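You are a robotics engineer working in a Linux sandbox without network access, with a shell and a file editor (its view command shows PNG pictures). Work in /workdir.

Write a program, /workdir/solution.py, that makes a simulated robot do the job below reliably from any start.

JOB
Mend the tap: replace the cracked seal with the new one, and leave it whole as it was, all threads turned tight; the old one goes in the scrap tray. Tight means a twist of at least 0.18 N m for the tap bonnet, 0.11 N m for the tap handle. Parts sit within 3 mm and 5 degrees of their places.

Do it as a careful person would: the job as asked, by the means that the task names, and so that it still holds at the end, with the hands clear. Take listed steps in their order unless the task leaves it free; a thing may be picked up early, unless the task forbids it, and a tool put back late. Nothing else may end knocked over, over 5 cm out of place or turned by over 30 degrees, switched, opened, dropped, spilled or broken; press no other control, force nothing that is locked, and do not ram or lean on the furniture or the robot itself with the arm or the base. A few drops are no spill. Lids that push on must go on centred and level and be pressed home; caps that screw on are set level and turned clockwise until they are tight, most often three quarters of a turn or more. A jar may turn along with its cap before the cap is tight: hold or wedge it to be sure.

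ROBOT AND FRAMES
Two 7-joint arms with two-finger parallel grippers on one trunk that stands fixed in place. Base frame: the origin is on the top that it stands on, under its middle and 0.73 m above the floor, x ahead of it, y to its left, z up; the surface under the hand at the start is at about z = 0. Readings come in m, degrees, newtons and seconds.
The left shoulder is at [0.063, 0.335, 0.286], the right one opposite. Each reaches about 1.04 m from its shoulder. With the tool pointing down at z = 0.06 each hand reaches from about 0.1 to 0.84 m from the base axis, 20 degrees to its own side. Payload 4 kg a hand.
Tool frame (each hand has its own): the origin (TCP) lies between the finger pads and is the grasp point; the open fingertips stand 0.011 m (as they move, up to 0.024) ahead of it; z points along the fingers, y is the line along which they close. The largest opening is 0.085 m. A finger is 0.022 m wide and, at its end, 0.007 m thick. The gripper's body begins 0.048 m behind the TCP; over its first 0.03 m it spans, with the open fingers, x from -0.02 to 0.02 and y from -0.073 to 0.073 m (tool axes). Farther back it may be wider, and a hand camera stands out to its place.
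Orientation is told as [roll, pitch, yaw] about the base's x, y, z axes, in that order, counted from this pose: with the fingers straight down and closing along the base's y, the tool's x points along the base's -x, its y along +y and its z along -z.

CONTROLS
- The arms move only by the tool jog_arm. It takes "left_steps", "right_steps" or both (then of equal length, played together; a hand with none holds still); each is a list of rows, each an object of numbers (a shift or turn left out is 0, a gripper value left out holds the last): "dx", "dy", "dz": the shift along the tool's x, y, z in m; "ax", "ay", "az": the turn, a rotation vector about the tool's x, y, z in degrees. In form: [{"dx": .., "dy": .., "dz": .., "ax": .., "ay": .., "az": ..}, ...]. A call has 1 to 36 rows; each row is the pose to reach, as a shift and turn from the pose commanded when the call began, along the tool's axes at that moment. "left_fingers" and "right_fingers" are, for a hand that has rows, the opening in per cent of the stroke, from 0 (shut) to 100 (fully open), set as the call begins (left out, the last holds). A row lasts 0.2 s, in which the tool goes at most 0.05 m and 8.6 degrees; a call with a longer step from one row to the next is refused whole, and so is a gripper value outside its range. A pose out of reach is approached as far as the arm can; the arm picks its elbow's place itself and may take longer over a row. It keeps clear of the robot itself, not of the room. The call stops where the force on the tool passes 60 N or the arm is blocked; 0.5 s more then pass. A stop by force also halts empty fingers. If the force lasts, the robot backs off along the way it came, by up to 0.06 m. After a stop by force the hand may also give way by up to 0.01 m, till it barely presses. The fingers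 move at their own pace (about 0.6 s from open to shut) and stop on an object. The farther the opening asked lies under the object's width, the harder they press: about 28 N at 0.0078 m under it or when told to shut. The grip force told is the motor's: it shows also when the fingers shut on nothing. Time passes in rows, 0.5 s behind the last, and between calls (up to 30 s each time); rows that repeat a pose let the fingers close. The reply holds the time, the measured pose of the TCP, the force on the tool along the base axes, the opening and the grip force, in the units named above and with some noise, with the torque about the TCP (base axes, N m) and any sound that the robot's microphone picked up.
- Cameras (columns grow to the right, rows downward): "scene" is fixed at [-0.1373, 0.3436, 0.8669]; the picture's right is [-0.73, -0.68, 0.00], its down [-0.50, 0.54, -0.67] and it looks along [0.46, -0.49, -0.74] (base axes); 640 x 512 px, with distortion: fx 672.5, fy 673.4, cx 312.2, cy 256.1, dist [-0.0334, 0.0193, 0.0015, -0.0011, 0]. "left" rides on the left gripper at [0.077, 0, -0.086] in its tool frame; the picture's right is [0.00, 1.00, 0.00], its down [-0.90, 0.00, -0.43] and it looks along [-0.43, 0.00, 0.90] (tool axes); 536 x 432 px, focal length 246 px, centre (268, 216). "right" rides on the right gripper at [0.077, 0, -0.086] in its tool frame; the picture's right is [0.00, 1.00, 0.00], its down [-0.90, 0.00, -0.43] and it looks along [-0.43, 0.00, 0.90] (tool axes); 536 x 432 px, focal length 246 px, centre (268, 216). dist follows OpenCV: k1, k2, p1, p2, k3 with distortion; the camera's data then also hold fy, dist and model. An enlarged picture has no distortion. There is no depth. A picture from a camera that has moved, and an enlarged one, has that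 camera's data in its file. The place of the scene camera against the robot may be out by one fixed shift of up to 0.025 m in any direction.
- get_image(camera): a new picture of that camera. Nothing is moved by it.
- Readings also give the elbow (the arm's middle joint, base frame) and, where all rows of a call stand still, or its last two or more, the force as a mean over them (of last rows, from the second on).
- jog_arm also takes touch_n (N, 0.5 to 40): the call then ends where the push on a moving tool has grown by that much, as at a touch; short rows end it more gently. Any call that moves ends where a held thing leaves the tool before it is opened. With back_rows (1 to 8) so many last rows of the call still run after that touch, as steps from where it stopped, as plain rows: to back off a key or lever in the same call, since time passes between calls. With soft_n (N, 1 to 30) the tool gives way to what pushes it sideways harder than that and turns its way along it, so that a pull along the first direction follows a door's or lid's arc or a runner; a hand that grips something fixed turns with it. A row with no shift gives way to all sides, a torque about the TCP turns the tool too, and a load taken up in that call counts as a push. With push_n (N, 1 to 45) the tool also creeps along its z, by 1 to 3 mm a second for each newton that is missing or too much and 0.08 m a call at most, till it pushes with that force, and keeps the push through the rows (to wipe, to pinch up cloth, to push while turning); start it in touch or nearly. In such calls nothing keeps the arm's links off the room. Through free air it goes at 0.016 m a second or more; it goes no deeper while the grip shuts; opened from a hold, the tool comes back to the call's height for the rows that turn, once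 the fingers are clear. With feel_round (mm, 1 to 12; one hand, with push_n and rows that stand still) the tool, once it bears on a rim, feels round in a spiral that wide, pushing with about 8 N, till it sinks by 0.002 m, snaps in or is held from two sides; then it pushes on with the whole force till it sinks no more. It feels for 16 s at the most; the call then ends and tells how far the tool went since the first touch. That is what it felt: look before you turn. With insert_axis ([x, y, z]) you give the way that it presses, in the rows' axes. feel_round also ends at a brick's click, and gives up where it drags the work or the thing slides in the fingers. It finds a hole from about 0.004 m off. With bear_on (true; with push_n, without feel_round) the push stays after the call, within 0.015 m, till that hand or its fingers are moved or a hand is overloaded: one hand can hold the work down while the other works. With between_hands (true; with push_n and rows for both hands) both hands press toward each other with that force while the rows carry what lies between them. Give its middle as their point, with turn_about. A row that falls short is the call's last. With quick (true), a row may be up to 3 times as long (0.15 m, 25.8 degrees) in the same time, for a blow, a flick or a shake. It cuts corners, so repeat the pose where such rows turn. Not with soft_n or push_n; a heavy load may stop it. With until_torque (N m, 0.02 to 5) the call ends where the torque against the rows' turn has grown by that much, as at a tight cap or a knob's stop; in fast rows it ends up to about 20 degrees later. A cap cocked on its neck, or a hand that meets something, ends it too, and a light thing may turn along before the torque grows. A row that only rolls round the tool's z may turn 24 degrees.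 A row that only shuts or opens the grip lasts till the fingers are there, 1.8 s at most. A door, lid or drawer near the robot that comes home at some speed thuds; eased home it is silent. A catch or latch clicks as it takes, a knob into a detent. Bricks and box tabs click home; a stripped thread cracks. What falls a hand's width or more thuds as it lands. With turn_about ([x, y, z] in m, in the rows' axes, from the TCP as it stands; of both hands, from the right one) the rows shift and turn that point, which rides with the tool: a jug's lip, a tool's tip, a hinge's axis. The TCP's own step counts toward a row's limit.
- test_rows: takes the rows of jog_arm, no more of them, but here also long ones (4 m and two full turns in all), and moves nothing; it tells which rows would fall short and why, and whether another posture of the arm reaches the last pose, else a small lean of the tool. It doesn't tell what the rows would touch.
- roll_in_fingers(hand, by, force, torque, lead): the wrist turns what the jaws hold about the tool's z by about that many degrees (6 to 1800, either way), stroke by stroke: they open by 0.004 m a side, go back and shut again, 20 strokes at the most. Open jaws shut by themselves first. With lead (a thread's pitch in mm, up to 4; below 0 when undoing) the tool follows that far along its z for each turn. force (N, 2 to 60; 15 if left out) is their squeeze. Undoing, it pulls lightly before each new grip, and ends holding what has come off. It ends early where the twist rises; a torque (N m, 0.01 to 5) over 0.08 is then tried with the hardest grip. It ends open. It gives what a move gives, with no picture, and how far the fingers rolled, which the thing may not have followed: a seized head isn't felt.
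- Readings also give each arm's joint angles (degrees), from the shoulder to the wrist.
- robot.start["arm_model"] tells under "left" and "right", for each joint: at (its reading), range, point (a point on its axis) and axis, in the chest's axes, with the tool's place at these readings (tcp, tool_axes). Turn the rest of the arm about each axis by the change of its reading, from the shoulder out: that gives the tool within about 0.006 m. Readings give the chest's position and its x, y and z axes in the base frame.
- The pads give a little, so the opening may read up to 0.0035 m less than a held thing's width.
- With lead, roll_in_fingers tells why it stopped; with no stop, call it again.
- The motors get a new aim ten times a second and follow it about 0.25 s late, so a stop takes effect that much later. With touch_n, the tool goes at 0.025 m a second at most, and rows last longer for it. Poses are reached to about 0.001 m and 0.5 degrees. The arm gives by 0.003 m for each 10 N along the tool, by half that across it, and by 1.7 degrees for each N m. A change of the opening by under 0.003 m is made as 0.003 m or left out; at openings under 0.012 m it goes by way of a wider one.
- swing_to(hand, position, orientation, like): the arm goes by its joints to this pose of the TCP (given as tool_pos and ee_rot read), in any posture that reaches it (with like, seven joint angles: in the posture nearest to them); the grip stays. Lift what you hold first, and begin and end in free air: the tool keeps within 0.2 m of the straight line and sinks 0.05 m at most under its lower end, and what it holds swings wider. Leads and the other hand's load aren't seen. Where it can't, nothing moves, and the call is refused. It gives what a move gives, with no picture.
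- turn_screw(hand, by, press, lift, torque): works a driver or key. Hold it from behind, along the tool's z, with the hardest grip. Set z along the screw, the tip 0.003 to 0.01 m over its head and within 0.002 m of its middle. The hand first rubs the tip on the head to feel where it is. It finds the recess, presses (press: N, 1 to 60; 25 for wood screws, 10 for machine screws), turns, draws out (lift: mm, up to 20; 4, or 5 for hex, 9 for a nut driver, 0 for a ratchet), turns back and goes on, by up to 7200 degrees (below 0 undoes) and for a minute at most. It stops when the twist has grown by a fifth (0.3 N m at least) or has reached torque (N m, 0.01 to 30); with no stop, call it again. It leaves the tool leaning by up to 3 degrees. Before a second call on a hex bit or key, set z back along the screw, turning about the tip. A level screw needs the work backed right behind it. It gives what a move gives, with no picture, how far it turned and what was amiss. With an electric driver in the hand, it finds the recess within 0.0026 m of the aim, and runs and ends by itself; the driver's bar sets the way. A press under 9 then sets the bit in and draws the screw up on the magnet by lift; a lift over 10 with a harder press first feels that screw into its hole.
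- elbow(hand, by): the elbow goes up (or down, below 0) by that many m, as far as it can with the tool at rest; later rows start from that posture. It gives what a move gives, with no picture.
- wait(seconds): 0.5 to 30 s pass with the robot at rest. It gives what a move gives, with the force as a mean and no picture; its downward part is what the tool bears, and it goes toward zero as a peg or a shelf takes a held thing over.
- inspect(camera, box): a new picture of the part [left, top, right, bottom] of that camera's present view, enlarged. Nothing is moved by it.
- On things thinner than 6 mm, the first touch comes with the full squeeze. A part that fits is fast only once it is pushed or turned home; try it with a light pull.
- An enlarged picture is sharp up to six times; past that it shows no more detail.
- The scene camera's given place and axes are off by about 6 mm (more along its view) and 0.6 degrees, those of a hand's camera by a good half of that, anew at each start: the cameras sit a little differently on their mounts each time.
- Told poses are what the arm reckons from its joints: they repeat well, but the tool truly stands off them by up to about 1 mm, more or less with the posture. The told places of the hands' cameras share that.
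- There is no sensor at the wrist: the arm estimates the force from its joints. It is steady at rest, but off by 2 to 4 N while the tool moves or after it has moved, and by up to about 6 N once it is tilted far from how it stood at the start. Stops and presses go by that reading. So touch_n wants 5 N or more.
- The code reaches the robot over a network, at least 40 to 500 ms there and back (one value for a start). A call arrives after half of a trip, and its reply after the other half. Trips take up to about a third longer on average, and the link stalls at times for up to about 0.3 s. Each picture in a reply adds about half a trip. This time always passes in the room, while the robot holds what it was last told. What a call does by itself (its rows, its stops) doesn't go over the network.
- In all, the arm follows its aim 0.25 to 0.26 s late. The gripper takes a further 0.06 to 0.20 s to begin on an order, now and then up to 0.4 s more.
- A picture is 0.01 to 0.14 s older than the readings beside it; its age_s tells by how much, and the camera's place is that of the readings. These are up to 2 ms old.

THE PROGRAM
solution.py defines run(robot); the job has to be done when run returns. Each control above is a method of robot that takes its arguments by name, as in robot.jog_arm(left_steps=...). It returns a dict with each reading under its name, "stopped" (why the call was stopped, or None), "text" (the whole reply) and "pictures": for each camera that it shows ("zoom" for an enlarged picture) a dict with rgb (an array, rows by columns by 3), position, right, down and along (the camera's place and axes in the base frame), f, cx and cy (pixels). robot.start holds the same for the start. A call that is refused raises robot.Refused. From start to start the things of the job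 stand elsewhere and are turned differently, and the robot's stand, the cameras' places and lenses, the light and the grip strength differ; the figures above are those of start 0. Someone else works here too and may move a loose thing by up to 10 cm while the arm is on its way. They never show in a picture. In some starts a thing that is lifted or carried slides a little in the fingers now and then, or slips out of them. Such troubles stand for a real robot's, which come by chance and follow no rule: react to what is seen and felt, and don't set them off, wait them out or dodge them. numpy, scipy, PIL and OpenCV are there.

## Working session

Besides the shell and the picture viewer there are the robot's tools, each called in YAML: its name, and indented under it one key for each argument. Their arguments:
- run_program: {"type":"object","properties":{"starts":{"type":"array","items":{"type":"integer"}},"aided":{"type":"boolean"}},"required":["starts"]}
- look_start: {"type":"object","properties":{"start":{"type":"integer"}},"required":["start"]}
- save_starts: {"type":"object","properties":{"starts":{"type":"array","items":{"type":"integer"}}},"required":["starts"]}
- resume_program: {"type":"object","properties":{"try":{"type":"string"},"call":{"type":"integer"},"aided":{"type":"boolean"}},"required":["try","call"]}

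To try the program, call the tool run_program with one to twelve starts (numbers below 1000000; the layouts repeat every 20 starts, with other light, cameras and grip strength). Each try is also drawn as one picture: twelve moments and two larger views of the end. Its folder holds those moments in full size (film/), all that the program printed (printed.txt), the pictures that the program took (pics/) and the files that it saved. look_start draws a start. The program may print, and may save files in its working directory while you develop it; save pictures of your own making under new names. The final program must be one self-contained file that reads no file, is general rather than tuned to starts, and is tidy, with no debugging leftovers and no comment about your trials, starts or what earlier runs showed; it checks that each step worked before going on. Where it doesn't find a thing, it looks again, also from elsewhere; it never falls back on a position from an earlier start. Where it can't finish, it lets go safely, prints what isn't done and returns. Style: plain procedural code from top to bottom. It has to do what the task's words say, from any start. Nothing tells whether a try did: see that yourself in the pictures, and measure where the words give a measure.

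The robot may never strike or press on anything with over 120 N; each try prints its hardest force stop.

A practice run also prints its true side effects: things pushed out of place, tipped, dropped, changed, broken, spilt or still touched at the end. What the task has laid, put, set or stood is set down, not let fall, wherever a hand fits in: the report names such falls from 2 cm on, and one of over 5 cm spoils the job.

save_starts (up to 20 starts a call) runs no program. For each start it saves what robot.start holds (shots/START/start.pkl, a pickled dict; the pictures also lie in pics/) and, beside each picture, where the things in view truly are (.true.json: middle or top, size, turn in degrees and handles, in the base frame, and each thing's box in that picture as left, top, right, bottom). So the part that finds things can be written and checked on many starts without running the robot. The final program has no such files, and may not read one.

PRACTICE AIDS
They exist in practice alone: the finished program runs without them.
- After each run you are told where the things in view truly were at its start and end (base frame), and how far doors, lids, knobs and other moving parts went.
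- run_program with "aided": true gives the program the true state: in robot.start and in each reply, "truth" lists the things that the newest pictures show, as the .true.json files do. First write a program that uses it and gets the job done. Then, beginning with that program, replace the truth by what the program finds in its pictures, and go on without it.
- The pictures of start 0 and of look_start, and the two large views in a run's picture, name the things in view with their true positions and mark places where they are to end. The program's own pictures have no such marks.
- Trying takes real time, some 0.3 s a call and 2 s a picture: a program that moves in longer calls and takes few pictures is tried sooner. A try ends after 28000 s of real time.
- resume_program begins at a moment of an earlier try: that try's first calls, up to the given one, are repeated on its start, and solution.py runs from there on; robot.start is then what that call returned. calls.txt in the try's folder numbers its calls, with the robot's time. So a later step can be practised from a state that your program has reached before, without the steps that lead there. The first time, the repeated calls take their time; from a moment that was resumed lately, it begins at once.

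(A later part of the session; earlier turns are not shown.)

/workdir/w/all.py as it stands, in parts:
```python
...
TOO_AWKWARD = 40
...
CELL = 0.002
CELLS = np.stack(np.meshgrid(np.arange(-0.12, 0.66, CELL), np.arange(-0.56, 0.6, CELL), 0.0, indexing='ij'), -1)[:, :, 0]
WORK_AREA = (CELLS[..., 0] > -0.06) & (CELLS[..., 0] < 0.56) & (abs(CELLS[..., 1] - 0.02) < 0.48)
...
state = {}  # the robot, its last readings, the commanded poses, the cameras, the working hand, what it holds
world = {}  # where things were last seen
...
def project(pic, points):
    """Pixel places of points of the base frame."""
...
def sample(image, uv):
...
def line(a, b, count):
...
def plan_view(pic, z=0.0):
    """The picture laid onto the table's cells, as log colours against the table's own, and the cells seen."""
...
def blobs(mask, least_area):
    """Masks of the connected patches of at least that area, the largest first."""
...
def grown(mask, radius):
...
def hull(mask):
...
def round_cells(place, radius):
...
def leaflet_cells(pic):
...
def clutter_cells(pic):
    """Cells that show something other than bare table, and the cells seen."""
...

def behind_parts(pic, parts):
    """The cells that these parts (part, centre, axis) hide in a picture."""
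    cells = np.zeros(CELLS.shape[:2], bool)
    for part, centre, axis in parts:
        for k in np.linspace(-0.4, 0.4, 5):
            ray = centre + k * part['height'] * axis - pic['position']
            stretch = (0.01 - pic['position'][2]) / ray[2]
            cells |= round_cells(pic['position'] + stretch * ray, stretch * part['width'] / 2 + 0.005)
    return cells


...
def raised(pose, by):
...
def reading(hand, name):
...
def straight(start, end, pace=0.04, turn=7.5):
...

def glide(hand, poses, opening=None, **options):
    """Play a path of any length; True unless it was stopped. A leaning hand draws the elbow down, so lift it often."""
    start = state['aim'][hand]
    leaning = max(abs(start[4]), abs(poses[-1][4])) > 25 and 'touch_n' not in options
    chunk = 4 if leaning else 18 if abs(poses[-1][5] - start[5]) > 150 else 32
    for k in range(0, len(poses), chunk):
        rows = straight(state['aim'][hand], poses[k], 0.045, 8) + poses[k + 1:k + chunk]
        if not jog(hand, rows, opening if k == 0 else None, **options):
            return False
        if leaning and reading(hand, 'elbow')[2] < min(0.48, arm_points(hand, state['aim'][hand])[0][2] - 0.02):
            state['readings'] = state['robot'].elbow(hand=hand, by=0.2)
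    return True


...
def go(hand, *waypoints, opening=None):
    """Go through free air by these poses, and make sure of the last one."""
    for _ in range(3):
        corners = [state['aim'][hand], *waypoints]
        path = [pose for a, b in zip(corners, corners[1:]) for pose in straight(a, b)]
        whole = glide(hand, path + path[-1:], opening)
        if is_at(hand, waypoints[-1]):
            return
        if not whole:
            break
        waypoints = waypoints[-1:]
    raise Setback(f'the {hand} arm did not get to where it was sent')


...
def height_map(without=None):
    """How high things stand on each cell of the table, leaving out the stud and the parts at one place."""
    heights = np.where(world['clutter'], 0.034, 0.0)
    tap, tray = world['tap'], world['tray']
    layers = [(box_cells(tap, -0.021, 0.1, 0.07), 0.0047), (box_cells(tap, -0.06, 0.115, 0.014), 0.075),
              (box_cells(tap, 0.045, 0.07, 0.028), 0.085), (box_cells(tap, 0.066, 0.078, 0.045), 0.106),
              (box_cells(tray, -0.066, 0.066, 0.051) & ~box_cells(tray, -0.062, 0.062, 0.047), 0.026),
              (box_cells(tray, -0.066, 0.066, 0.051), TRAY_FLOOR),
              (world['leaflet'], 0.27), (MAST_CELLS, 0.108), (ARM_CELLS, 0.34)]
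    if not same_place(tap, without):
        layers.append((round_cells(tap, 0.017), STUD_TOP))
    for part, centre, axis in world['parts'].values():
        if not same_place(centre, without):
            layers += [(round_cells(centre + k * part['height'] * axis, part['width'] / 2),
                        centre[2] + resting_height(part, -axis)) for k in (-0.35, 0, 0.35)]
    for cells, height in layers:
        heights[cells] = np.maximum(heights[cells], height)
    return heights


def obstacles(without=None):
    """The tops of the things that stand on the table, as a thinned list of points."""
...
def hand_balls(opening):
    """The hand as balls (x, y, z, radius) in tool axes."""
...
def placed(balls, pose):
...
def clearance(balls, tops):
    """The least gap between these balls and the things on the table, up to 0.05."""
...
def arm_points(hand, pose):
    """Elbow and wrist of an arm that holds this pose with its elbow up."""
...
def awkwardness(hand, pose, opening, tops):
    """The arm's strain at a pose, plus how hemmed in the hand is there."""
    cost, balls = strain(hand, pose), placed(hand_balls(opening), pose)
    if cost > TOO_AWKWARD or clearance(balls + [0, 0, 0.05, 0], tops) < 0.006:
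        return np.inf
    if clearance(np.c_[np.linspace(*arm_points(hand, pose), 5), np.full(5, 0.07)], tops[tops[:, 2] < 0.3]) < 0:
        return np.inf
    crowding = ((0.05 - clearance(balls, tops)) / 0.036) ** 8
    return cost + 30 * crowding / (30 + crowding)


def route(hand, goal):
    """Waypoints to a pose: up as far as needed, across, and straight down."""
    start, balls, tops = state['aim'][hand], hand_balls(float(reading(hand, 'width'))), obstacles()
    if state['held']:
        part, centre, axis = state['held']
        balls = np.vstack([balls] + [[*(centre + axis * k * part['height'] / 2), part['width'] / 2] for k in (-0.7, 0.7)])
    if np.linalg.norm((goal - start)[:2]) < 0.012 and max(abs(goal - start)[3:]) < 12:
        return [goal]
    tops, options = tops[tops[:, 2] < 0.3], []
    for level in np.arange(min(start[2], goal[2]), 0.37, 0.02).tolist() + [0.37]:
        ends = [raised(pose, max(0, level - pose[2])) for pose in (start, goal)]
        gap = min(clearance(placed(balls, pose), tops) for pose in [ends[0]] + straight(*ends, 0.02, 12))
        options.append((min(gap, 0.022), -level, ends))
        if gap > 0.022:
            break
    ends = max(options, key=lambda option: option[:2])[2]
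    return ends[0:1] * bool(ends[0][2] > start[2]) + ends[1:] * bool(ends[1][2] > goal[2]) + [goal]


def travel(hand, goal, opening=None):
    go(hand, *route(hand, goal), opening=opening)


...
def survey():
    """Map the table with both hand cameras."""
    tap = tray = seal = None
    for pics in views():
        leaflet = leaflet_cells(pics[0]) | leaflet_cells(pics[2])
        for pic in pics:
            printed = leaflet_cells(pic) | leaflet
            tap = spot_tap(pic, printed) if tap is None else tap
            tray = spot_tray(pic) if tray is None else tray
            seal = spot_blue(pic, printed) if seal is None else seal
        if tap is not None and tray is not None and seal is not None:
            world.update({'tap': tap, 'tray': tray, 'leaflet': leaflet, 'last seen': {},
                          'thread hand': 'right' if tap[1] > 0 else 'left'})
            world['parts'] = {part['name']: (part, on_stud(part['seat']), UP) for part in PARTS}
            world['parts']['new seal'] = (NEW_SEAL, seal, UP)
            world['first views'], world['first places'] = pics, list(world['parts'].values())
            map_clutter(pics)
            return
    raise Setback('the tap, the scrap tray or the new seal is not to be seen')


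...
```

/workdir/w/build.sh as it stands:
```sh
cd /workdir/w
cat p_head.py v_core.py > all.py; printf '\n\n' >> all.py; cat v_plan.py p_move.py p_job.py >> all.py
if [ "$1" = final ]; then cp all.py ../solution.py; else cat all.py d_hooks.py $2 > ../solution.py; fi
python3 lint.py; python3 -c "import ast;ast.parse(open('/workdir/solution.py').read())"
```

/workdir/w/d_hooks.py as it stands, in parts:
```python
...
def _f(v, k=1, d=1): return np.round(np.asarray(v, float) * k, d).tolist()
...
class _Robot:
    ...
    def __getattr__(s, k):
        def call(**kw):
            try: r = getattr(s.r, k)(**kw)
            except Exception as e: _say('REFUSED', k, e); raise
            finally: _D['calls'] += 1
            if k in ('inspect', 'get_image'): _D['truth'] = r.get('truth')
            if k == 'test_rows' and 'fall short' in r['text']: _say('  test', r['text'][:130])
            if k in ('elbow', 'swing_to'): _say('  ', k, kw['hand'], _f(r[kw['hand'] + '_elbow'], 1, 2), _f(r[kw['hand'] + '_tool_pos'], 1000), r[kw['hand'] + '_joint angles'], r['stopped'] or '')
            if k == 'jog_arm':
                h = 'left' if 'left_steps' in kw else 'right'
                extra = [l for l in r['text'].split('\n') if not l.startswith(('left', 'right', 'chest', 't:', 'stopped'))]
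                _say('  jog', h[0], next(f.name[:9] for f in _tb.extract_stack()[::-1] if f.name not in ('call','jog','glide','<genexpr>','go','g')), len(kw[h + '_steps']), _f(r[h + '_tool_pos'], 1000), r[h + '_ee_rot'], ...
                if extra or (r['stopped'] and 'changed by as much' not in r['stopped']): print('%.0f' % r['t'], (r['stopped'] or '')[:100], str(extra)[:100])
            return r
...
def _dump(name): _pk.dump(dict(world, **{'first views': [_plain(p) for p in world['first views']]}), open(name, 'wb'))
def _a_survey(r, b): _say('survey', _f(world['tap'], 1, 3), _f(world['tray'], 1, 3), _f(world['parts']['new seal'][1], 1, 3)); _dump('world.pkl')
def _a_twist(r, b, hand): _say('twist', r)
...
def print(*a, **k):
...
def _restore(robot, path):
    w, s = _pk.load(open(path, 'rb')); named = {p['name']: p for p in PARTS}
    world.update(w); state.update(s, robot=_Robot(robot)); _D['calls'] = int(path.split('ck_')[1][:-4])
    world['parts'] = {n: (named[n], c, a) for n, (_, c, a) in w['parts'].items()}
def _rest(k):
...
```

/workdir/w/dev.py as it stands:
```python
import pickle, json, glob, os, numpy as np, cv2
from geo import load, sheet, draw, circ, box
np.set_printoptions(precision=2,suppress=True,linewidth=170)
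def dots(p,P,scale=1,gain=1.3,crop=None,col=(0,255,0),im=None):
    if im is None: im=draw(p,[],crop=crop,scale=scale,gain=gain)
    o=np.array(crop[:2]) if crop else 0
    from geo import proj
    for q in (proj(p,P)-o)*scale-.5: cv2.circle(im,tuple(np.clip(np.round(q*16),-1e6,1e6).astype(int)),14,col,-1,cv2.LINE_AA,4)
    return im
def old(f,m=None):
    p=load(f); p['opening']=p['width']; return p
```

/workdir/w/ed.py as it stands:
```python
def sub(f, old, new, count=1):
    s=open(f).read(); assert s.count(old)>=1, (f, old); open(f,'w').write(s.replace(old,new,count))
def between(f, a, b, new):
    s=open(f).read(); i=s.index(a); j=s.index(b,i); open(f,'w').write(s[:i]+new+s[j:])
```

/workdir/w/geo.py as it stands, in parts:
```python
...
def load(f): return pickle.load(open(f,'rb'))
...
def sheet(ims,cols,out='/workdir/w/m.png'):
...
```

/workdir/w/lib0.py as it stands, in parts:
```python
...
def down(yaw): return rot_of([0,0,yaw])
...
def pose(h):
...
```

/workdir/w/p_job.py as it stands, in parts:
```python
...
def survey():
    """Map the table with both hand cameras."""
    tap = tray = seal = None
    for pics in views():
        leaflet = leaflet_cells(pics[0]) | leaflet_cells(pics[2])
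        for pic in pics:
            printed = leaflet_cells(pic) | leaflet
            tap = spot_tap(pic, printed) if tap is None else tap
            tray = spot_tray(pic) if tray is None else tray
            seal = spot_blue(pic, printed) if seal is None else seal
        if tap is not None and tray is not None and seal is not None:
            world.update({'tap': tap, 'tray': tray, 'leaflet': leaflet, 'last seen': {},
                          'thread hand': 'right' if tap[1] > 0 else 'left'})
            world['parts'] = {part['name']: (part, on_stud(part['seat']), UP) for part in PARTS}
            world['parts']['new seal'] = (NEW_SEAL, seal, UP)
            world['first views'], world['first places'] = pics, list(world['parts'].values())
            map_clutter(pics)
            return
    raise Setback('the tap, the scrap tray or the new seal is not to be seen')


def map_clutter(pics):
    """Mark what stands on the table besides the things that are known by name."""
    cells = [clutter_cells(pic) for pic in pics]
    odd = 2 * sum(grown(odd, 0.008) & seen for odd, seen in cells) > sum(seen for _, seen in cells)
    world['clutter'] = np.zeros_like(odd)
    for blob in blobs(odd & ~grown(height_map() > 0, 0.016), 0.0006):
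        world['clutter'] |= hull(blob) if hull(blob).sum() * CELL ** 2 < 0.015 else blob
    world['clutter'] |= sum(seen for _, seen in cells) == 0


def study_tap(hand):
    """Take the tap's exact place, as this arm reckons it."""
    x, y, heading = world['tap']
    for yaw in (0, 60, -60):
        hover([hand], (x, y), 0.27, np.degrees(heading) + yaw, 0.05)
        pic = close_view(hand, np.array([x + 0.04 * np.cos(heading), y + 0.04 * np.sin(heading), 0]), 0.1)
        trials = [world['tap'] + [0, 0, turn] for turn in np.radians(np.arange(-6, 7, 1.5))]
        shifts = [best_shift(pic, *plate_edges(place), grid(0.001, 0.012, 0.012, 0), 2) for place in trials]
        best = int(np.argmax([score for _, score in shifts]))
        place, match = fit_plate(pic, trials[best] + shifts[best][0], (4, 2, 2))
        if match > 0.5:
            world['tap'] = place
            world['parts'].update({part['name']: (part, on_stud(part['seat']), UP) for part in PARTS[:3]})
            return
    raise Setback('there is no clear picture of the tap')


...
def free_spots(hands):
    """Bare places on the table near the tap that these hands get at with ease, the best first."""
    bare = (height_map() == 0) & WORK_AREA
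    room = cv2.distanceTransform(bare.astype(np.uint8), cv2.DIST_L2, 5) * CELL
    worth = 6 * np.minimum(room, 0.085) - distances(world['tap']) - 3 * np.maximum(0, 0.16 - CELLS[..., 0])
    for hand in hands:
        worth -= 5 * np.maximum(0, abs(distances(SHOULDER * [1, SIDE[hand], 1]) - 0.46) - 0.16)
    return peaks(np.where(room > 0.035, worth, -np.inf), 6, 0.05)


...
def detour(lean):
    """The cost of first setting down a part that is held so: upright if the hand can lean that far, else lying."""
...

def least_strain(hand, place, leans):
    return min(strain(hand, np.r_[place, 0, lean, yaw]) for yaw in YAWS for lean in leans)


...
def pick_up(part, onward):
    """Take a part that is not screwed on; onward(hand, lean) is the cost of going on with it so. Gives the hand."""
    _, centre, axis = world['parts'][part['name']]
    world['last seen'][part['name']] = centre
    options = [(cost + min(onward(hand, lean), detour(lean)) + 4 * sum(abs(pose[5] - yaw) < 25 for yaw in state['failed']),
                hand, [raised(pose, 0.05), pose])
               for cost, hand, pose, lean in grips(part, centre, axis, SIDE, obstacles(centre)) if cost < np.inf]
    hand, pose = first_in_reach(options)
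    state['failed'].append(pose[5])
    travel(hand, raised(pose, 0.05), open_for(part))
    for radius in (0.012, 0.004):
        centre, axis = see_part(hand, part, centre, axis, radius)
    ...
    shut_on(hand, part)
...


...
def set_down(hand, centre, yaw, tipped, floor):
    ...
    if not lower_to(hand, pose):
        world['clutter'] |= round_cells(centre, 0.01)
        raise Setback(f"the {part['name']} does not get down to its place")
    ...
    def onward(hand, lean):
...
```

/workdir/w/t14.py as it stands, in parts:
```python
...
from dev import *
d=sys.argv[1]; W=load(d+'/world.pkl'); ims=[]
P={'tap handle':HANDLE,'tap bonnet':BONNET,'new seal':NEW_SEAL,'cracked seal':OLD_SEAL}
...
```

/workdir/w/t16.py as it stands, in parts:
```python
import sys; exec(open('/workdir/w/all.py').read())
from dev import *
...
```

resume_program:
  try: "025_start12"
  call: 205
  aided: true

```text
start 12: the program ran to its end; ended at 645 s after 168 calls; force stops 0; side effects: none; picture: runs/026_start12/film.png
truly, at the start (base frame, m): new seal middle [0.102, 0.173, 0.006], turned 116.0 degrees; tap bonnet middle [0.17, 0.13, 0.089], turned -90.0 degrees; tap handle middle [0.17, 0.13, 0.154], turned -90.0 degrees; drip scrap top [0.216, -0.16, 0.004], turned -123.0 degrees; leaflet middle [0.455, -0.241, 0.133], turned -82.0 degrees
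truly, at the end (base frame, m): new seal middle [0.17, 0.13, 0.092], turned 162.0 degrees; tap bonnet middle [0.44, 0.134, 0.018], turned -60.0 degrees; tap handle middle [0.355, 0.192, 0.04], turned -110.0 degrees; cracked seal middle [0.217, -0.161, 0.01], turned -105.0 degrees; drip scrap top [0.216, -0.16, 0.004], turned -123.0 degrees; tap spares carton middle [0.46, 0.55, 0.028], turned -98.0 degrees
tops so far: 3']
602  ['hardest press of base, trunk or arm so far: 51 N', 'stops so far: 3']
604 stopped in row 2 (left hand): the arm was blocked (hand on something outside); the commanded pose is ['the left wrist leant on something, up to 45 N', 'hardest press of base, trunk or arm so far: 51 N'
Setback: the left arm did not get to where it was sent.
608  ['hardest press of base, trunk or arm so far: 51 N', 'stops so far: 4']
610  ['hardest press of base, trunk or arm so far: 51 N', 'stops so far: 4']
612  ['hardest press of base, trunk or arm so far: 51 N', 'stops so far: 4']
613  ['hardest press of base, trunk or arm so far: 51 N', 'stops so far: 4']
616  ['hardest press of base, trunk or arm so far: 51 N', 'stops so far: 4']
618  ['hardest press of base, trunk or arm so far: 51 N', 'stops so far: 4']
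619  ['hardest press of base, trunk or arm so far: 51 N', 'stops so far: 4']
620 stopped in row 2 (left hand): the arm was blocked (hand on something outside); the commanded pose is ['the left wrist leant on something, up to 40 N', 'hardest press of base, trunk or arm so far: 51 N'
Setback: the left arm did not get to where it was sent.
623  ['the left wrist leant on something, up to 5 N', 'hardest press of base, trunk or arm so far: 51 N',
626  ['hardest press of base, trunk or arm so far: 51 N', 'stops so far: 5']
627  ['hardest press of base, trunk or arm so far: 51 N', 'stops so far: 5']
628  ['hardest press of base, trunk or arm so far: 51 N', 'stops so far: 5']
629  ['hardest press of base, trunk or arm so far: 51 N', 'stops so far: 5']
632  ['hardest press of base, trunk or arm so far: 51 N', 'stops so far: 5']
633  ['hardest press of base, trunk or arm so far: 51 N', 'stops so far: 5']
635  ['hardest press of base, trunk or arm so far: 51 N', 'stops so far: 5']
636 stopped in row 2 (left hand): the arm was blocked (hand on something outside); the commanded pose is ['the left wrist leant on something, up to 51 N', 'hardest press of base, trunk or arm so far: 51 N'
Setback: the left arm did not get to where it was sent.
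The tap: steps left 2
639  ['the left wrist leant on something, up to 16 N', 'hardest press of base, trunk or arm so far: 51 N'
641  ['hardest press of base, trunk or arm so far: 51 N', 'stops so far: 6']
642  ['hardest press of base, trunk or arm so far: 51 N', 'stops so far: 6']
644  ['hardest press of base, trunk or arm so far: 51 N', 'stops so far: 6']
645  ['hardest press of base, trunk or arm so far: 51 N', 'stops so far: 6']
```

```bash
cd /workdir/runs; grep -v "  jog\|  test\|wide" 026_start12/log.txt | cut -c1-170 | sed -n '/put_on_stud ..bonnet/,$p' | head -110
```

```text
 454.0 #189 put_on_stud ['bonnet']
 454.0 #189 pick_up ['bonnet']
 454.0 #191 plan right [177.0, 276.0, 27.0] [0.0, 0.0, -90.0] cost 1.1
 459.9 #193 see bonnet match 0.00 [176.5, 276.2, 11.5] [0.0, -0.0, 1.0] moved [0.0, 0.0, 0.0] err None 013_see_bonnet
 459.9 #193 >>> Setback: the bonnet is not where it should be.
 459.9 #193 free_the_hand []
 463.2 #194 look_for ['bonnet']
 476.2 #202 peaks [([358.0, 80.0], 0.36), ([384.0, 192.0], 0.29), ([372.0, 220.0], 0.15), ([-60.0, 330.0], 0.1)]
 476.2 #202 identify ['bonnet']
 480.4 #204 plan right [358.0, 80.0, 130.0] [0.0, 0.0, 0.0] cost 0.0
 484.2 #206 see bonnet match 0.58 [361.1, 74.0, 11.6] [0.0, -0.0, 1.0] moved [3.1, -6.0, 0.1] err None 018_see_bonnet
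 484.2 #206 see bonnet match 0.47 [357.3, 73.2, 17.1] [-0.2, -0.98, -0.0] moved [-0.7, -6.8, -0.0] err None 019_see_bonnet
 484.2 #206 see bonnet match 0.77 [359.7, 74.0, 11.5] [-0.0, 0.0, -1.0] moved [1.7, -6.0, 0.0] err None 020_see_bonnet
 484.2 #206 see bonnet match 0.78 [359.8, 74.0, 11.3] [-0.01, 0.0, -1.0] moved [0.1, -0.0, -0.2] err None 021_see_bonnet
 484.2 #207 plan right [358.0, 80.0, 130.0] [0.0, 0.0, 0.0] cost 2.0
 488.7 #209 see bonnet match 0.53 [361.1, 74.0, 11.6] [0.0, -0.0, 1.0] moved [3.1, -6.0, 0.1] err None 022_see_bonnet
 488.7 #209 see bonnet match 0.48 [371.6, 85.5, 17.1] [-0.76, -0.65, 0.0] moved [13.6, 5.5, -0.0] err None 023_see_bonnet
 488.7 #209 see bonnet match 0.77 [359.6, 74.0, 11.5] [-0.0, 0.0, -1.0] moved [1.6, -6.0, 0.0] err None 024_see_bonnet
 488.7 #209 see bonnet match 0.75 [359.7, 74.0, 11.2] [-0.01, 0.0, -1.0] moved [0.1, 0.0, -0.3] err None 025_see_bonnet
 488.7 #210 plan right [358.0, 80.0, 130.0] [0.0, 0.0, -75.0] cost 0.6
 495.0 #212 see bonnet match 0.65 [359.6, 72.8, 11.5] [0.01, -0.0, 1.0] moved [1.6, -7.2, 0.0] err None 026_see_bonnet
 495.0 #212 see bonnet match 0.58 [362.1, 77.0, 17.1] [-0.7, 0.72, -0.0] moved [4.1, -3.0, -0.0] err None 027_see_bonnet
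 495.0 #212 see bonnet match 0.76 [359.2, 74.4, 11.5] [-0.0, 0.0, -1.0] moved [1.2, -5.6, -0.0] err None 028_see_bonnet
 495.0 #212 see bonnet match 0.76 [359.2, 74.1, 10.9] [-0.01, 0.0, -1.0] moved [0.0, -0.3, -0.6] err None 029_see_bonnet
 495.0 #212 see bonnet match 0.58 [361.1, 74.0, 11.7] [0.01, -0.0, 1.0] moved [-0.1, 0.0, 0.1] err None 030_see_bonnet
 495.0 #212 see bonnet match 0.57 [361.0, 74.1, 11.7] [0.01, -0.0, 1.0] moved [-0.2, 0.1, 0.1] err None 031_see_bonnet
 495.0 #212 see bonnet match 0.64 [359.6, 72.9, 11.6] [0.01, -0.0, 1.0] moved [-1.6, -1.1, 0.0] err None 032_see_bonnet
 495.0 #212 see bonnet match 0.46 [357.6, 73.1, 17.1] [-0.19, -0.98, 0.0] moved [0.3, -0.1, -0.0] err None 033_see_bonnet
 495.0 #212 see bonnet match 0.43 [357.2, 73.1, 17.1] [-0.19, -0.98, -0.0] moved [-0.1, -0.1, -0.0] err None 034_see_bonnet
 495.0 #212 see bonnet match 0.38 [358.6, 74.1, 17.1] [-0.16, -0.99, -0.0] moved [1.3, 0.9, 0.0] err None 035_see_bonnet
 495.0 #212 see bonnet match 0.79 [359.7, 74.0, 11.5] [-0.01, 0.0, -1.0] moved [-0.0, 0.0, 0.0] err None 036_see_bonnet
 495.0 #212 see bonnet match 0.79 [359.6, 74.0, 11.5] [-0.01, 0.0, -1.0] moved [-0.1, 0.0, -0.0] err None 037_see_bonnet
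 495.0 #212 see bonnet match 0.77 [359.2, 74.4, 11.5] [-0.0, 0.0, -1.0] moved [-0.5, 0.4, -0.0] err None 038_see_bonnet
 495.0 #212 see bonnet match 0.60 [361.1, 74.0, 11.7] [0.01, -0.01, 1.0] moved [0.0, -0.0, 0.1] err None 039_see_bonnet
 495.0 #212 see bonnet match 0.57 [361.0, 74.0, 11.7] [0.01, -0.0, 1.0] moved [-0.1, 0.0, 0.1] err None 040_see_bonnet
 495.0 #212 see bonnet match 0.62 [359.6, 72.9, 11.6] [0.01, -0.01, 1.0] moved [-1.5, -1.1, 0.0] err None 041_see_bonnet
 495.0 #212 see bonnet match 0.45 [371.3, 85.9, 17.1] [-0.75, -0.66, 0.0] moved [-0.3, 0.4, 0.0] err None 042_see_bonnet
 495.0 #212 see bonnet match 0.41 [371.4, 85.6, 17.1] [-0.76, -0.65, 0.0] moved [-0.2, 0.2, 0.0] err None 043_see_bonnet
 495.0 #212 see bonnet match 0.27 [370.4, 84.9, 17.1] [-0.77, -0.64, 0.0] moved [-1.2, -0.6, -0.0] err None 044_see_bonnet
 495.0 #212 see bonnet match 0.78 [359.7, 74.0, 11.5] [-0.01, 0.0, -1.0] moved [0.1, 0.0, 0.0] err None 045_see_bonnet
 495.0 #212 see bonnet match 0.78 [359.6, 74.0, 11.5] [-0.01, 0.0, -1.0] moved [-0.0, 0.0, 0.0] err None 046_see_bonnet
 495.0 #212 see bonnet match 0.77 [359.2, 74.4, 11.5] [-0.01, 0.0, -1.0] moved [-0.4, 0.4, -0.0] err None 047_see_bonnet
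 495.0 #212 see bonnet match 0.60 [361.1, 74.0, 11.6] [0.01, -0.01, 1.0] moved [1.5, 1.2, 0.1] err None 048_see_bonnet
 495.0 #212 see bonnet match 0.55 [361.0, 74.0, 11.6] [0.01, -0.0, 1.0] moved [1.4, 1.2, 0.1] err None 049_see_bonnet
 495.0 #212 see bonnet match 0.66 [359.6, 72.9, 11.6] [0.01, -0.01, 1.0] moved [-0.0, 0.0, 0.0] err None 050_see_bonnet
 495.0 #212 see bonnet match 0.35 [363.3, 76.7, 17.1] [-0.71, 0.71, -0.0] moved [1.2, -0.3, 0.0] err None 051_see_bonnet
 495.0 #212 see bonnet match 0.40 [363.3, 76.7, 17.1] [-0.73, 0.68, 0.0] moved [1.3, -0.3, -0.0] err None 052_see_bonnet
 495.0 #212 see bonnet match 0.56 [362.0, 77.1, 17.1] [-0.7, 0.71, -0.0] moved [-0.1, 0.0, -0.0] err None 053_see_bonnet
 495.0 #212 see bonnet match 0.79 [359.7, 74.0, 11.5] [-0.01, 0.0, -1.0] moved [0.5, -0.4, -0.0] err None 054_see_bonnet
 495.0 #212 see bonnet match 0.79 [359.6, 74.0, 11.5] [-0.01, 0.0, -1.0] moved [0.4, -0.4, 0.0] err None 055_see_bonnet
 495.0 #212 see bonnet match 0.75 [359.2, 74.4, 11.5] [-0.0, 0.0, -1.0] moved [-0.0, 0.0, -0.0] err None 056_see_bonnet
 495.0 #213 plan right [170.0, 130.0, 106.0] [0.0, 0.0, 30.0] cost 4.3
 495.0 #213 put_on_stud ['bonnet']
 495.0 #213 pick_up ['bonnet']
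 495.0 #215 plan right [364.0, 82.0, 28.0] [0.0, -35.0, -120.0] cost 64.3
 504.8 #219 see bonnet match 0.65 [359.3, 74.1, 11.6] [0.0, 0.0, -1.0] moved [-0.4, 0.1, 0.1] err None 057_see_bonnet
 508.9 #222 see bonnet match 0.71 [359.5, 73.7, 11.6] [-0.0, 0.0, -1.0] moved [0.2, -0.4, -0.0] err None 058_see_bonnet
 513.7 #227 held bonnet match 0.73 [2.2, -0.1, 18.7] [32.9, -0.6] was [1.7, -0.0, 19.2] [32.9, -0.4] err ([-0.6, 0.3, -0.2], 'tilt', 180) 059_held_bonnet
 513.7 #227 put_aside ['right', 'right']
 513.7 #227 peaks [([176.0, 276.0], 0.31), ([360.0, 74.0], 0.31), ([248.0, -14.0], 0.28), ([402.0, 102.0], 0.28), ([226.0, 282.0], 0.25), ([438.0, 138.0], 0.24)]
 513.7 #230 plan right [424.0, 130.0, 26.0] [0.0, 55.0, -150.0] cost 39.7
 522.2 #236 held bonnet match 0.61 [3.1, -0.4, 19.4] [32.7, -0.2] was [2.2, -0.1, 18.7] [32.9, -0.6] err ([0.8, 0.9, 0.4], 'tilt', 90) 060_held_bonnet
 524.2 #238 held bonnet match 0.63 [3.2, -0.3, 19.5] [32.8, -0.3] was [3.1, -0.4, 19.4] [32.7, -0.2] err ([0.6, 0.2, 1.2], 'tilt', 90) 061_held_bonnet
 532.2 #243 see bonnet match 0.64 [440.6, 134.9, 17.1] [0.86, 0.5, -0.0] moved [2.6, -3.1, 0.0] err ([0.6, 0.9, -0.9], 'tilt', 90) 062_see_bonnet
 532.2 #243 pick_up ['bonnet']
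 544.8 #251 plan left [452.0, 141.0, 26.0] [0.0, 55.0, 30.3] cost 25.9
 552.3 #255 >>> Setback: the left arm did not get to where it was sent.
 552.3 #255 free_the_hand []
 562.3 #261 plan right [170.0, 130.0, 106.0] [0.0, 0.0, 30.0] cost 4.3
 562.3 #261 put_on_stud ['bonnet']
 562.3 #261 pick_up ['bonnet']
 562.3 #262 plan left [452.0, 141.0, 26.0] [0.0, 55.0, 30.3] cost 29.9
 568.8 #266 >>> Setback: the left arm did not get to where it was sent.
 568.8 #266 free_the_hand []
 579.8 #272 plan right [170.0, 130.0, 106.0] [0.0, 0.0, 30.0] cost 4.3
 579.8 #272 put_on_stud ['bonnet']
 579.8 #272 pick_up ['bonnet']
 579.8 #273 plan left [452.0, 141.0, 26.0] [0.0, 55.0, 30.3] cost 33.9
 587.5 #277 >>> Setback: the left arm did not get to where it was sent.
 587.5 #277 free_the_hand []
 596.7 #282 plan right [170.0, 130.0, 106.0] [0.0, 0.0, 30.0] cost 4.3
 596.7 #282 put_on_stud ['bonnet']
 596.7 #282 pick_up ['bonnet']
 596.7 #283 plan left [452.0, 141.0, 26.0] [0.0, 55.0, 30.3] cost 37.9
 604.1 #287 >>> Setback: the left arm did not get to where it was sent.
 604.1 #287 free_the_hand []
 613.4 #292 plan right [170.0, 130.0, 106.0] [0.0, 0.0, 30.0] cost 4.3
 613.4 #292 put_on_stud ['bonnet']
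 613.4 #292 pick_up ['bonnet']
 613.4 #293 plan left [452.0, 141.0, 26.0] [0.0, 55.0, 30.3] cost 41.9
 619.9 #297 >>> Setback: the left arm did not get to where it was sent.
 619.9 #297 free_the_hand []
 629.1 #303 plan right [170.0, 130.0, 106.0] [0.0, 0.0, 30.0] cost 4.3
 629.1 #303 put_on_stud ['bonnet']
 629.1 #303 pick_up ['bonnet']
 629.1 #304 plan left [452.0, 141.0, 26.0] [0.0, 55.0, 30.3] cost 45.9
 635.7 #308 >>> Setback: the left arm did not get to where it was sent.
 635.7 #308 >>> The tap: steps left 2
 635.7 #308 free_the_hand []
```

```bash
cd /workdir/runs; grep "  jog\|elbow" 026_start12/log.txt | awk '$1>544 && $1<560' | cut -c1-330; cd ../w; cat > t17.py <<'EOF'
import sys; exec(open('/workdir/w/all.py').read())
from dev import *
ims=[]
G=np.stack(np.meshgrid(np.arange(-0.3,1.0,.004),np.arange(-0.9,1.0,.004),0.0,indexing='ij'),-1)[:,:,0]
for d in sys.argv[1:]:
    W=load(d+'/world.pkl'); acc=np.zeros(G.shape); n=np.zeros(G.shape[:2])
    for p in W['first views']:
        CELLS=G; WORK_AREA=np.ones(G.shape[:2],bool); _,seen=plan_view(p)
        acc+=sample(p['rgb'].astype(np.float32),project(p,G))*seen[...,None]; n+=seen
    im=np.clip(acc/np.maximum(n,1)[...,None]*1.3,0,255).astype(np.uint8).copy()
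    for x in (0.5,0.6,0.7,0.8): cv2.line(im,(0,int((x+.3)/.004)),(40,int((x+.3)/.004)),(0,255,0)); cv2.putText(im,str(x),(42,int((x+.3)/.004)+4),0,.4,(0,255,0))
    cv2.putText(im,d[-8:]+' tap %.2f %.2f'%tuple(W['tap'][:2]),(4,14),0,.5,(255,255,0)); ims.append(im)
sheet(ims,4)
EOF
python3 t17.py ../runs/022* ../runs/021_start[89] ../runs/021_start28 ../runs/021_start14
```

```text
 544.8 #252   jog l travel 4 [325.7, 441.1, 328.1] [0.1, 14.5, 81.3] F [-0.5, 1.2, -0.5] Tz 0.1 w 47.3 0.1 el 0.71  
 546.7 #253   jog l travel 4 [371.2, 332.4, 236.8] [0.1, 29.2, 62.8] F [-0.7, 0.7, -0.5] Tz 0.27 w 47.3 0.2 el 0.68  
 548.8 #254   jog l travel 4 [416.7, 223.2, 144.7] [0.2, 44.0, 44.2] F [-1.0, 0.3, 0.7] Tz 0.33 w 47.3 0.1 el 0.58  
 550.4 #255   jog l travel 4 [416.2, 195.2, 122.7] [0.2, 47.4, 39.9] F [0.0, 2.4, 0.0] Tz 0.52 w 47.3 0.1 el 0.56 stopped in row 3 (left hand): the arm was blocked (hand on something outside); the commanded pose is now the measured one ['the left wrist leant on something, up to 63 N', 'hardest press of base, trunk or arm so far:
 552.3 #256   jog l feel_to 12 [416.6, 195.3, 182.7] [0.2, 47.4, 39.9] F [-0.9, 1.7, -0.8] Tz 0.21 w 47.3 0.1 el 0.59  ['hardest press of base, trunk or arm so far: 51 N', 'stops so far: 1']
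 555.4 #257   jog l travel 4 [371.3, 312.2, 261.4] [0.2, 31.8, 59.8] F [0.7, 1.1, -0.5] Tz 0.03 w 47.3 0.1 el 0.68  ['hardest press of base, trunk or arm so far: 51 N', 'stops so far: 1']
 557.9 #258   jog l travel 4 [325.7, 431.5, 340.8] [-0.1, 16.0, 80.0] F [-0.6, -0.7, -0.4] Tz 0.06 w 47.3 0.1 el 0.71  ['hardest press of base, trunk or arm so far: 51 N', 'stops so far: 1']
 559.3 #259   jog l travel 4 [279.3, 549.6, 419.6] [-0.3, 0.0, 100.1] F [0.4, -0.8, 0.4] Tz 0.1 w 47.3 0.1 el 0.71  ['hardest press of base, trunk or arm so far: 51 N', 'stops so far: 1']
```

View /workdir/w/m.png

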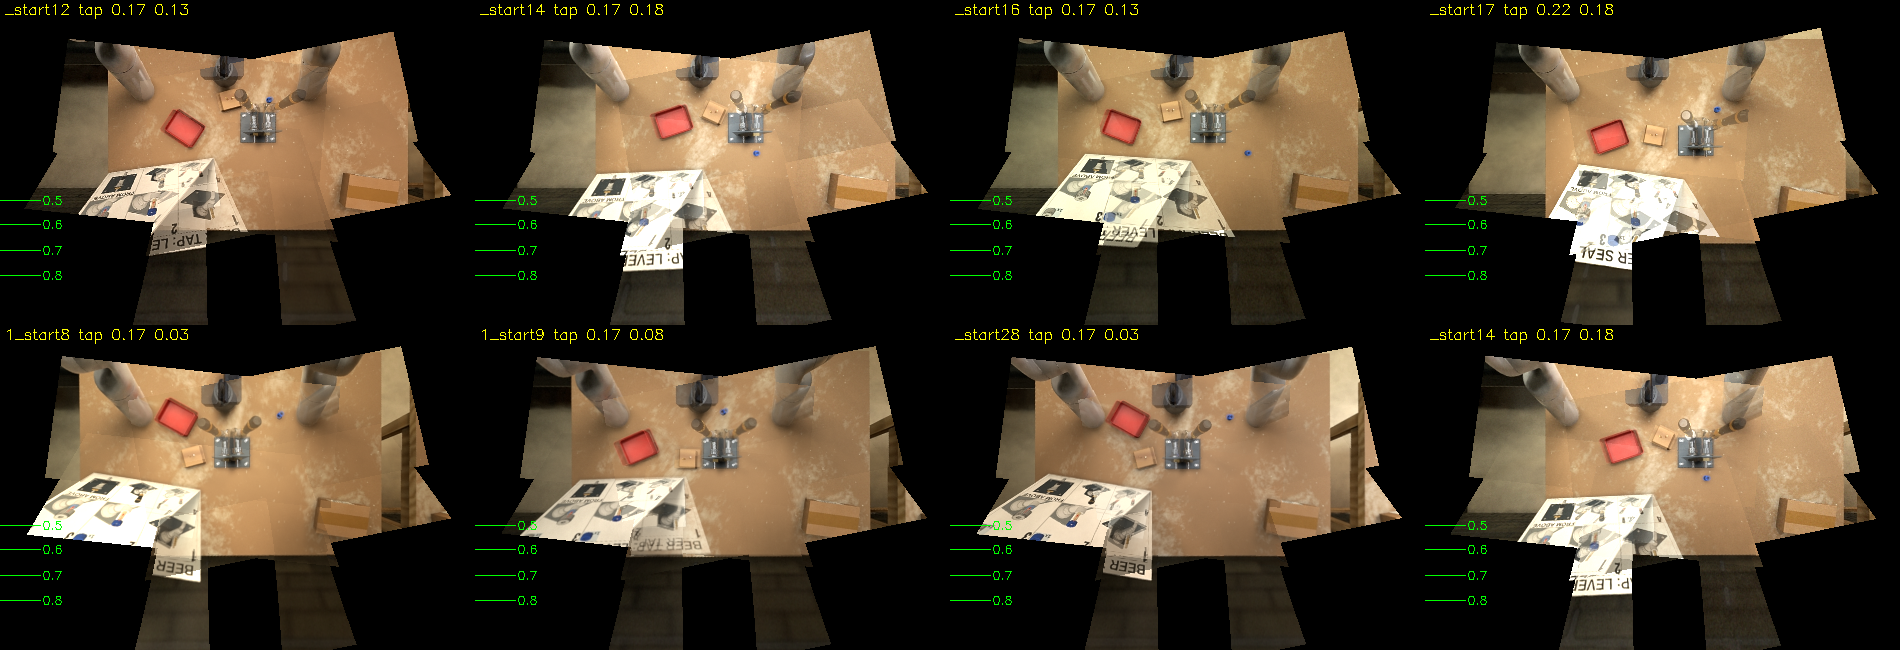

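View /workdir/runs/026_start12/film.png

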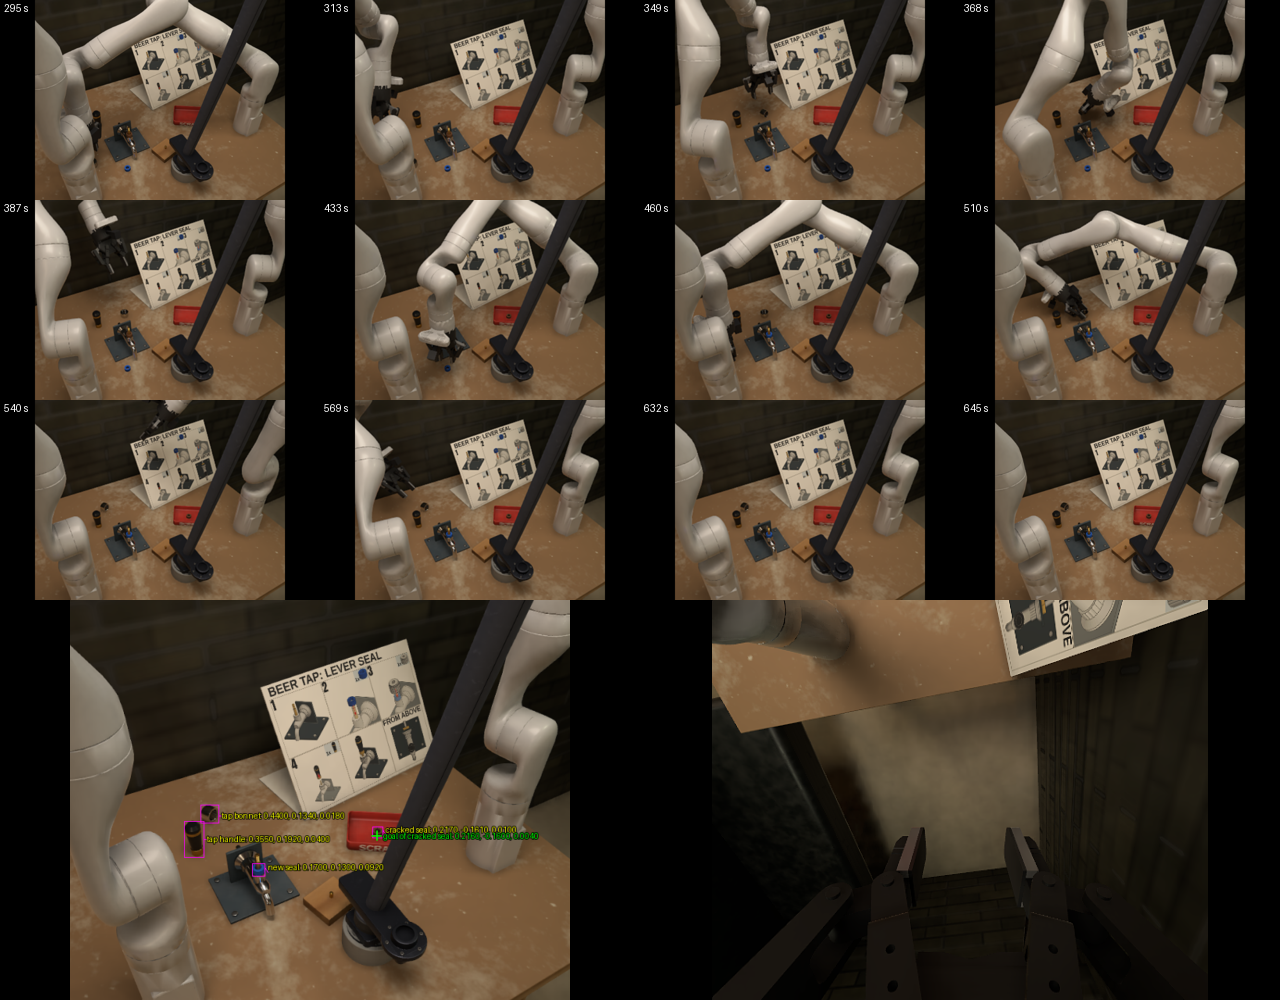

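```bash
cd /workdir/w; python3 - <<'EOF'
from ed import *
sub('p_head.py',"np.arange(-0.12, 0.66, CELL)","np.arange(-0.1, 0.78, CELL)")
sub('v_plan.py','''def behind_parts''','''def far_edge(pics):
    """How far ahead the table ends, as seen in these pictures; the wall stands behind it."""
    views = [plan_view(pic) for pic in pics]
    bare = sum((seen & (abs(colour).max(2) < 0.5)).sum(1) for colour, seen in views)
    share = bare / np.maximum(sum(seen.sum(1) for _, seen in views), 50)
    return CELLS[share > 0.2, 0, 0].max()


def behind_parts''')
sub('p_move.py',"heights = np.where(world['clutter'], 0.034, 0.0)","heights = world['clutter'].copy()")
sub('p_move.py',"""    if cost > TOO_AWKWARD or clearance(balls + [0, 0, 0.05, 0], tops) < 0.006:
        return np.inf
    if clearance(np.c_[np.linspace(*arm_points(hand, pose), 5), np.full(5, 0.07)], tops[tops[:, 2] < 0.3]) < 0:
        return np.inf
""","""    forearm = np.c_[np.linspace(*arm_points(hand, pose), 5), np.full(5, 0.07)]
    if (cost > TOO_AWKWARD or max(np.r_[balls, forearm] @ [1, 0, 0, 1]) > world['wall']
            or clearance(balls + [0, 0, 0.05, 0], tops) < 0.006 or clearance(forearm, tops[tops[:, 2] < 0.3]) < 0):
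        return np.inf
""")
between('p_move.py','def route','def travel','''def path_by(corners, pace=0.04):
    return [pose for a, b in zip(corners, corners[1:]) if max(abs(a - b)) > 1e-6 for pose in straight(a, b, pace)]


def route(hand, goal):
    """Waypoints to a pose: up as far as needed, across with the hand nearly upright, and straight down."""
    start, balls, tops = state['aim'][hand], hand_balls(float(reading(hand, 'width'))), obstacles()
    if state['held']:
        part, centre, axis = state['held']
        balls = np.vstack([balls] + [[*(centre + axis * k * part['height'] / 2), part['width'] / 2] for k in (-0.7, 0.7)])
    if np.linalg.norm((goal - start)[:2]) < 0.012 and max(abs(goal - start)[3:]) < 12:
        return [goal]
    tops, options = tops[tops[:, 2] < 0.3], []
    for level in np.arange(min(start[2], goal[2]), 0.37, 0.02).tolist() + [0.37]:
        ends = [raised(pose, max(0, level - pose[2])) for pose in (start, goal)]
        corners = ends[:1] + [np.r_[end[:4], np.clip(end[4], -12, 12), end[5]] for end in ends] + ends[1:]
        gap = min(clearance(placed(balls, pose), tops) for pose in corners[:1] + path_by(corners, 0.02))
        options.append((min(gap, 0.022), -level, corners))
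        if gap > 0.022:
            break
    return max(options, key=lambda option: option[:2])[2] + [goal]


''')
# move path_by next to straight
s=open('p_move.py').read(); i=s.index('def path_by'); j=s.index('def route'); blk=s[i:j]; s=s[:i]+s[j:]; s=s.replace('def glide(',blk+'def glide(',1); open('p_move.py','w').write(s)
sub('p_move.py','''        corners = [state['aim'][hand], *waypoints]
        path = [pose for a, b in zip(corners, corners[1:]) for pose in straight(a, b)]
        whole = glide(hand, path + path[-1:], opening)
''','''        whole = glide(hand, path_by([state['aim'][hand], *waypoints]) + [waypoints[-1]], opening)
''')
between('p_job.py','def map_clutter','def study_tap','''def map_clutter(pics):
    """Mark what stands on the table besides the things that are known by name; the larger, the higher."""
    cells = [clutter_cells(pic) for pic in pics]
    looks = sum(seen for _, seen in cells)
    odd = 2 * sum(grown(odd, 0.008) & seen for odd, seen in cells) > looks
    world['clutter'] = np.zeros(odd.shape)
    for blob in blobs(odd & ~grown(height_map() > 0, 0.016), 0.0006):
        area = hull(blob).sum() * CELL ** 2
        world['clutter'][hull(blob) if area < 0.015 else blob] = 0.034 if area < 0.012 else 0.06
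    world['clutter'][looks == 0] = 0.034


''')
sub('p_job.py',"'leaflet': leaflet, 'last seen': {},","'leaflet': leaflet, 'wall': far_edge(pics), 'last seen': {},")
sub('p_job.py',"world['clutter'] |= round_cells(centre, 0.01)","world['clutter'][round_cells(centre, 0.01)] = 0.01")
sub('p_job.py','''    options = [(cost + min(onward(hand, lean), detour(lean)) + 4 * sum(abs(pose[5] - yaw) < 25 for yaw in state['failed']),
                hand, [raised(pose, 0.05), pose])
''','''    options = [(cost + min(onward(hand, lean), detour(lean)) + 70 * failures(hand, pose), hand, [raised(pose, 0.05), pose])
''')
sub('p_job.py',"    state['failed'].append(pose[5])\n","    state['failed'].append((hand, pose))\n")
sub('p_job.py',"def least_strain",'''def failures(hand, pose):
    """How often a grip like this one has gone wrong."""
    return sum(hand == other and all(abs(pose - tried) < [0.015, 0.015, 0.015, 90, 15, 20]) for other, tried in state['failed'])


def least_strain''')
sub('p_job.py',"    bare = (height_map() == 0) & WORK_AREA\n","    bare = (height_map() == 0) & WORK_AREA & (CELLS[..., 0] < world['wall'])\n")
sub('d_hooks.py',"_f(world['parts']['new seal'][1], 1, 3));","_f(world['parts']['new seal'][1], 1, 3), 'wall', world['wall']);")
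sub('d_hooks.py',"if not l.startswith(('left', 'right', 'chest', 't:', 'stopped'))]","if not l.startswith(('left', 'right', 'chest', 't:', 'stopped', 'hardest', 'stops so'))]")
sub('d_hooks.py',"""    world['parts'] = {n""","""    if 'wall' not in w:
        pics, parts = w['first views'], w['parts']; world['leaflet'] = leaflet_cells(pics[0]) | leaflet_cells(pics[2]); world['wall'] = far_edge(pics)
        world['parts'] = {p[0]['name']: p for p in w['first places']}; map_clutter(pics); state['failed'] = []
    world['first places'] = [(named[p['name']], c, a) for p, c, a in w['first places']]
    world['parts'] = {n""")
EOF
sh build.sh; cat > t18.py <<'EOF'
import sys; exec(open('/workdir/w/all.py').read())
from dev import *
print(os.listdir('../data/s0'))
for d in sorted(glob.glob('../runs/02[12]*')):
    W=load(d+'/world.pkl'); print(d, W['tap'][0], far_edge(W['first views'])-W['tap'][0])
for d in sorted(glob.glob('../runs/019*')):
    pics=[load(f) for f in sorted(glob.glob(d+'/00[1-4]*wide*'))]; W=load(d+'/world.pkl'); print(d, W['tap'][0], far_edge(pics)-W['tap'][0])
EOF
python3 t18.py
```

```text
undefined set() unused {None} long [822, 1217] lines 1392
['reach.txt', 'film', 'calls.txt', 'fingers_left.pkl', 'survey_right.pkl', 'solution.py', 'tap.png', 'things.json', 'survey_right.png', 'fingers_right.png', 'tap.pkl', 'survey_left.png', 'tapz.pkl', 'survey_left.pkl', 'tapz.png', 'printed.txt', 'fingers_right.pkl', 'pics', 'fingers_left.png', 'film.png']
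../runs/021_start14 0.17036889241489836 0.6076311075851024
../runs/021_start28 0.17434929290873868 0.447650707091262
../runs/021_start8 0.16941397280050494 0.4505860271994957
../runs/021_start9 0.1688526635014266 0.4551473364985741
../runs/022_start12 0.16843486304031016 0.44956513695969047
../runs/022_start14 0.17087439362004428 0.6071256063799565
../runs/022_start16 0.1699159803285148 0.44808401967148587
../runs/022_start17 0.22074198324002675 0.44925801675997395
../runs/019_start21 0.2744037977739232 0.44159620222607754
../runs/019_start22 0.11526041234261089 0.45473958765738975
../runs/019_start23 0.3181282292829919 0.4518717707170089
../runs/019_start24 0.2684109962217528 0.45158900377824795
../runs/019_start25 0.27654730814083417 0.4494526918591666
../runs/019_start26 0.32343028551722774 0.44656971448277305
../runs/019_start27 0.22062262427738713 0.4453773757226136
../runs/019_start28 0.17447924710340967 0.447520752896591
```

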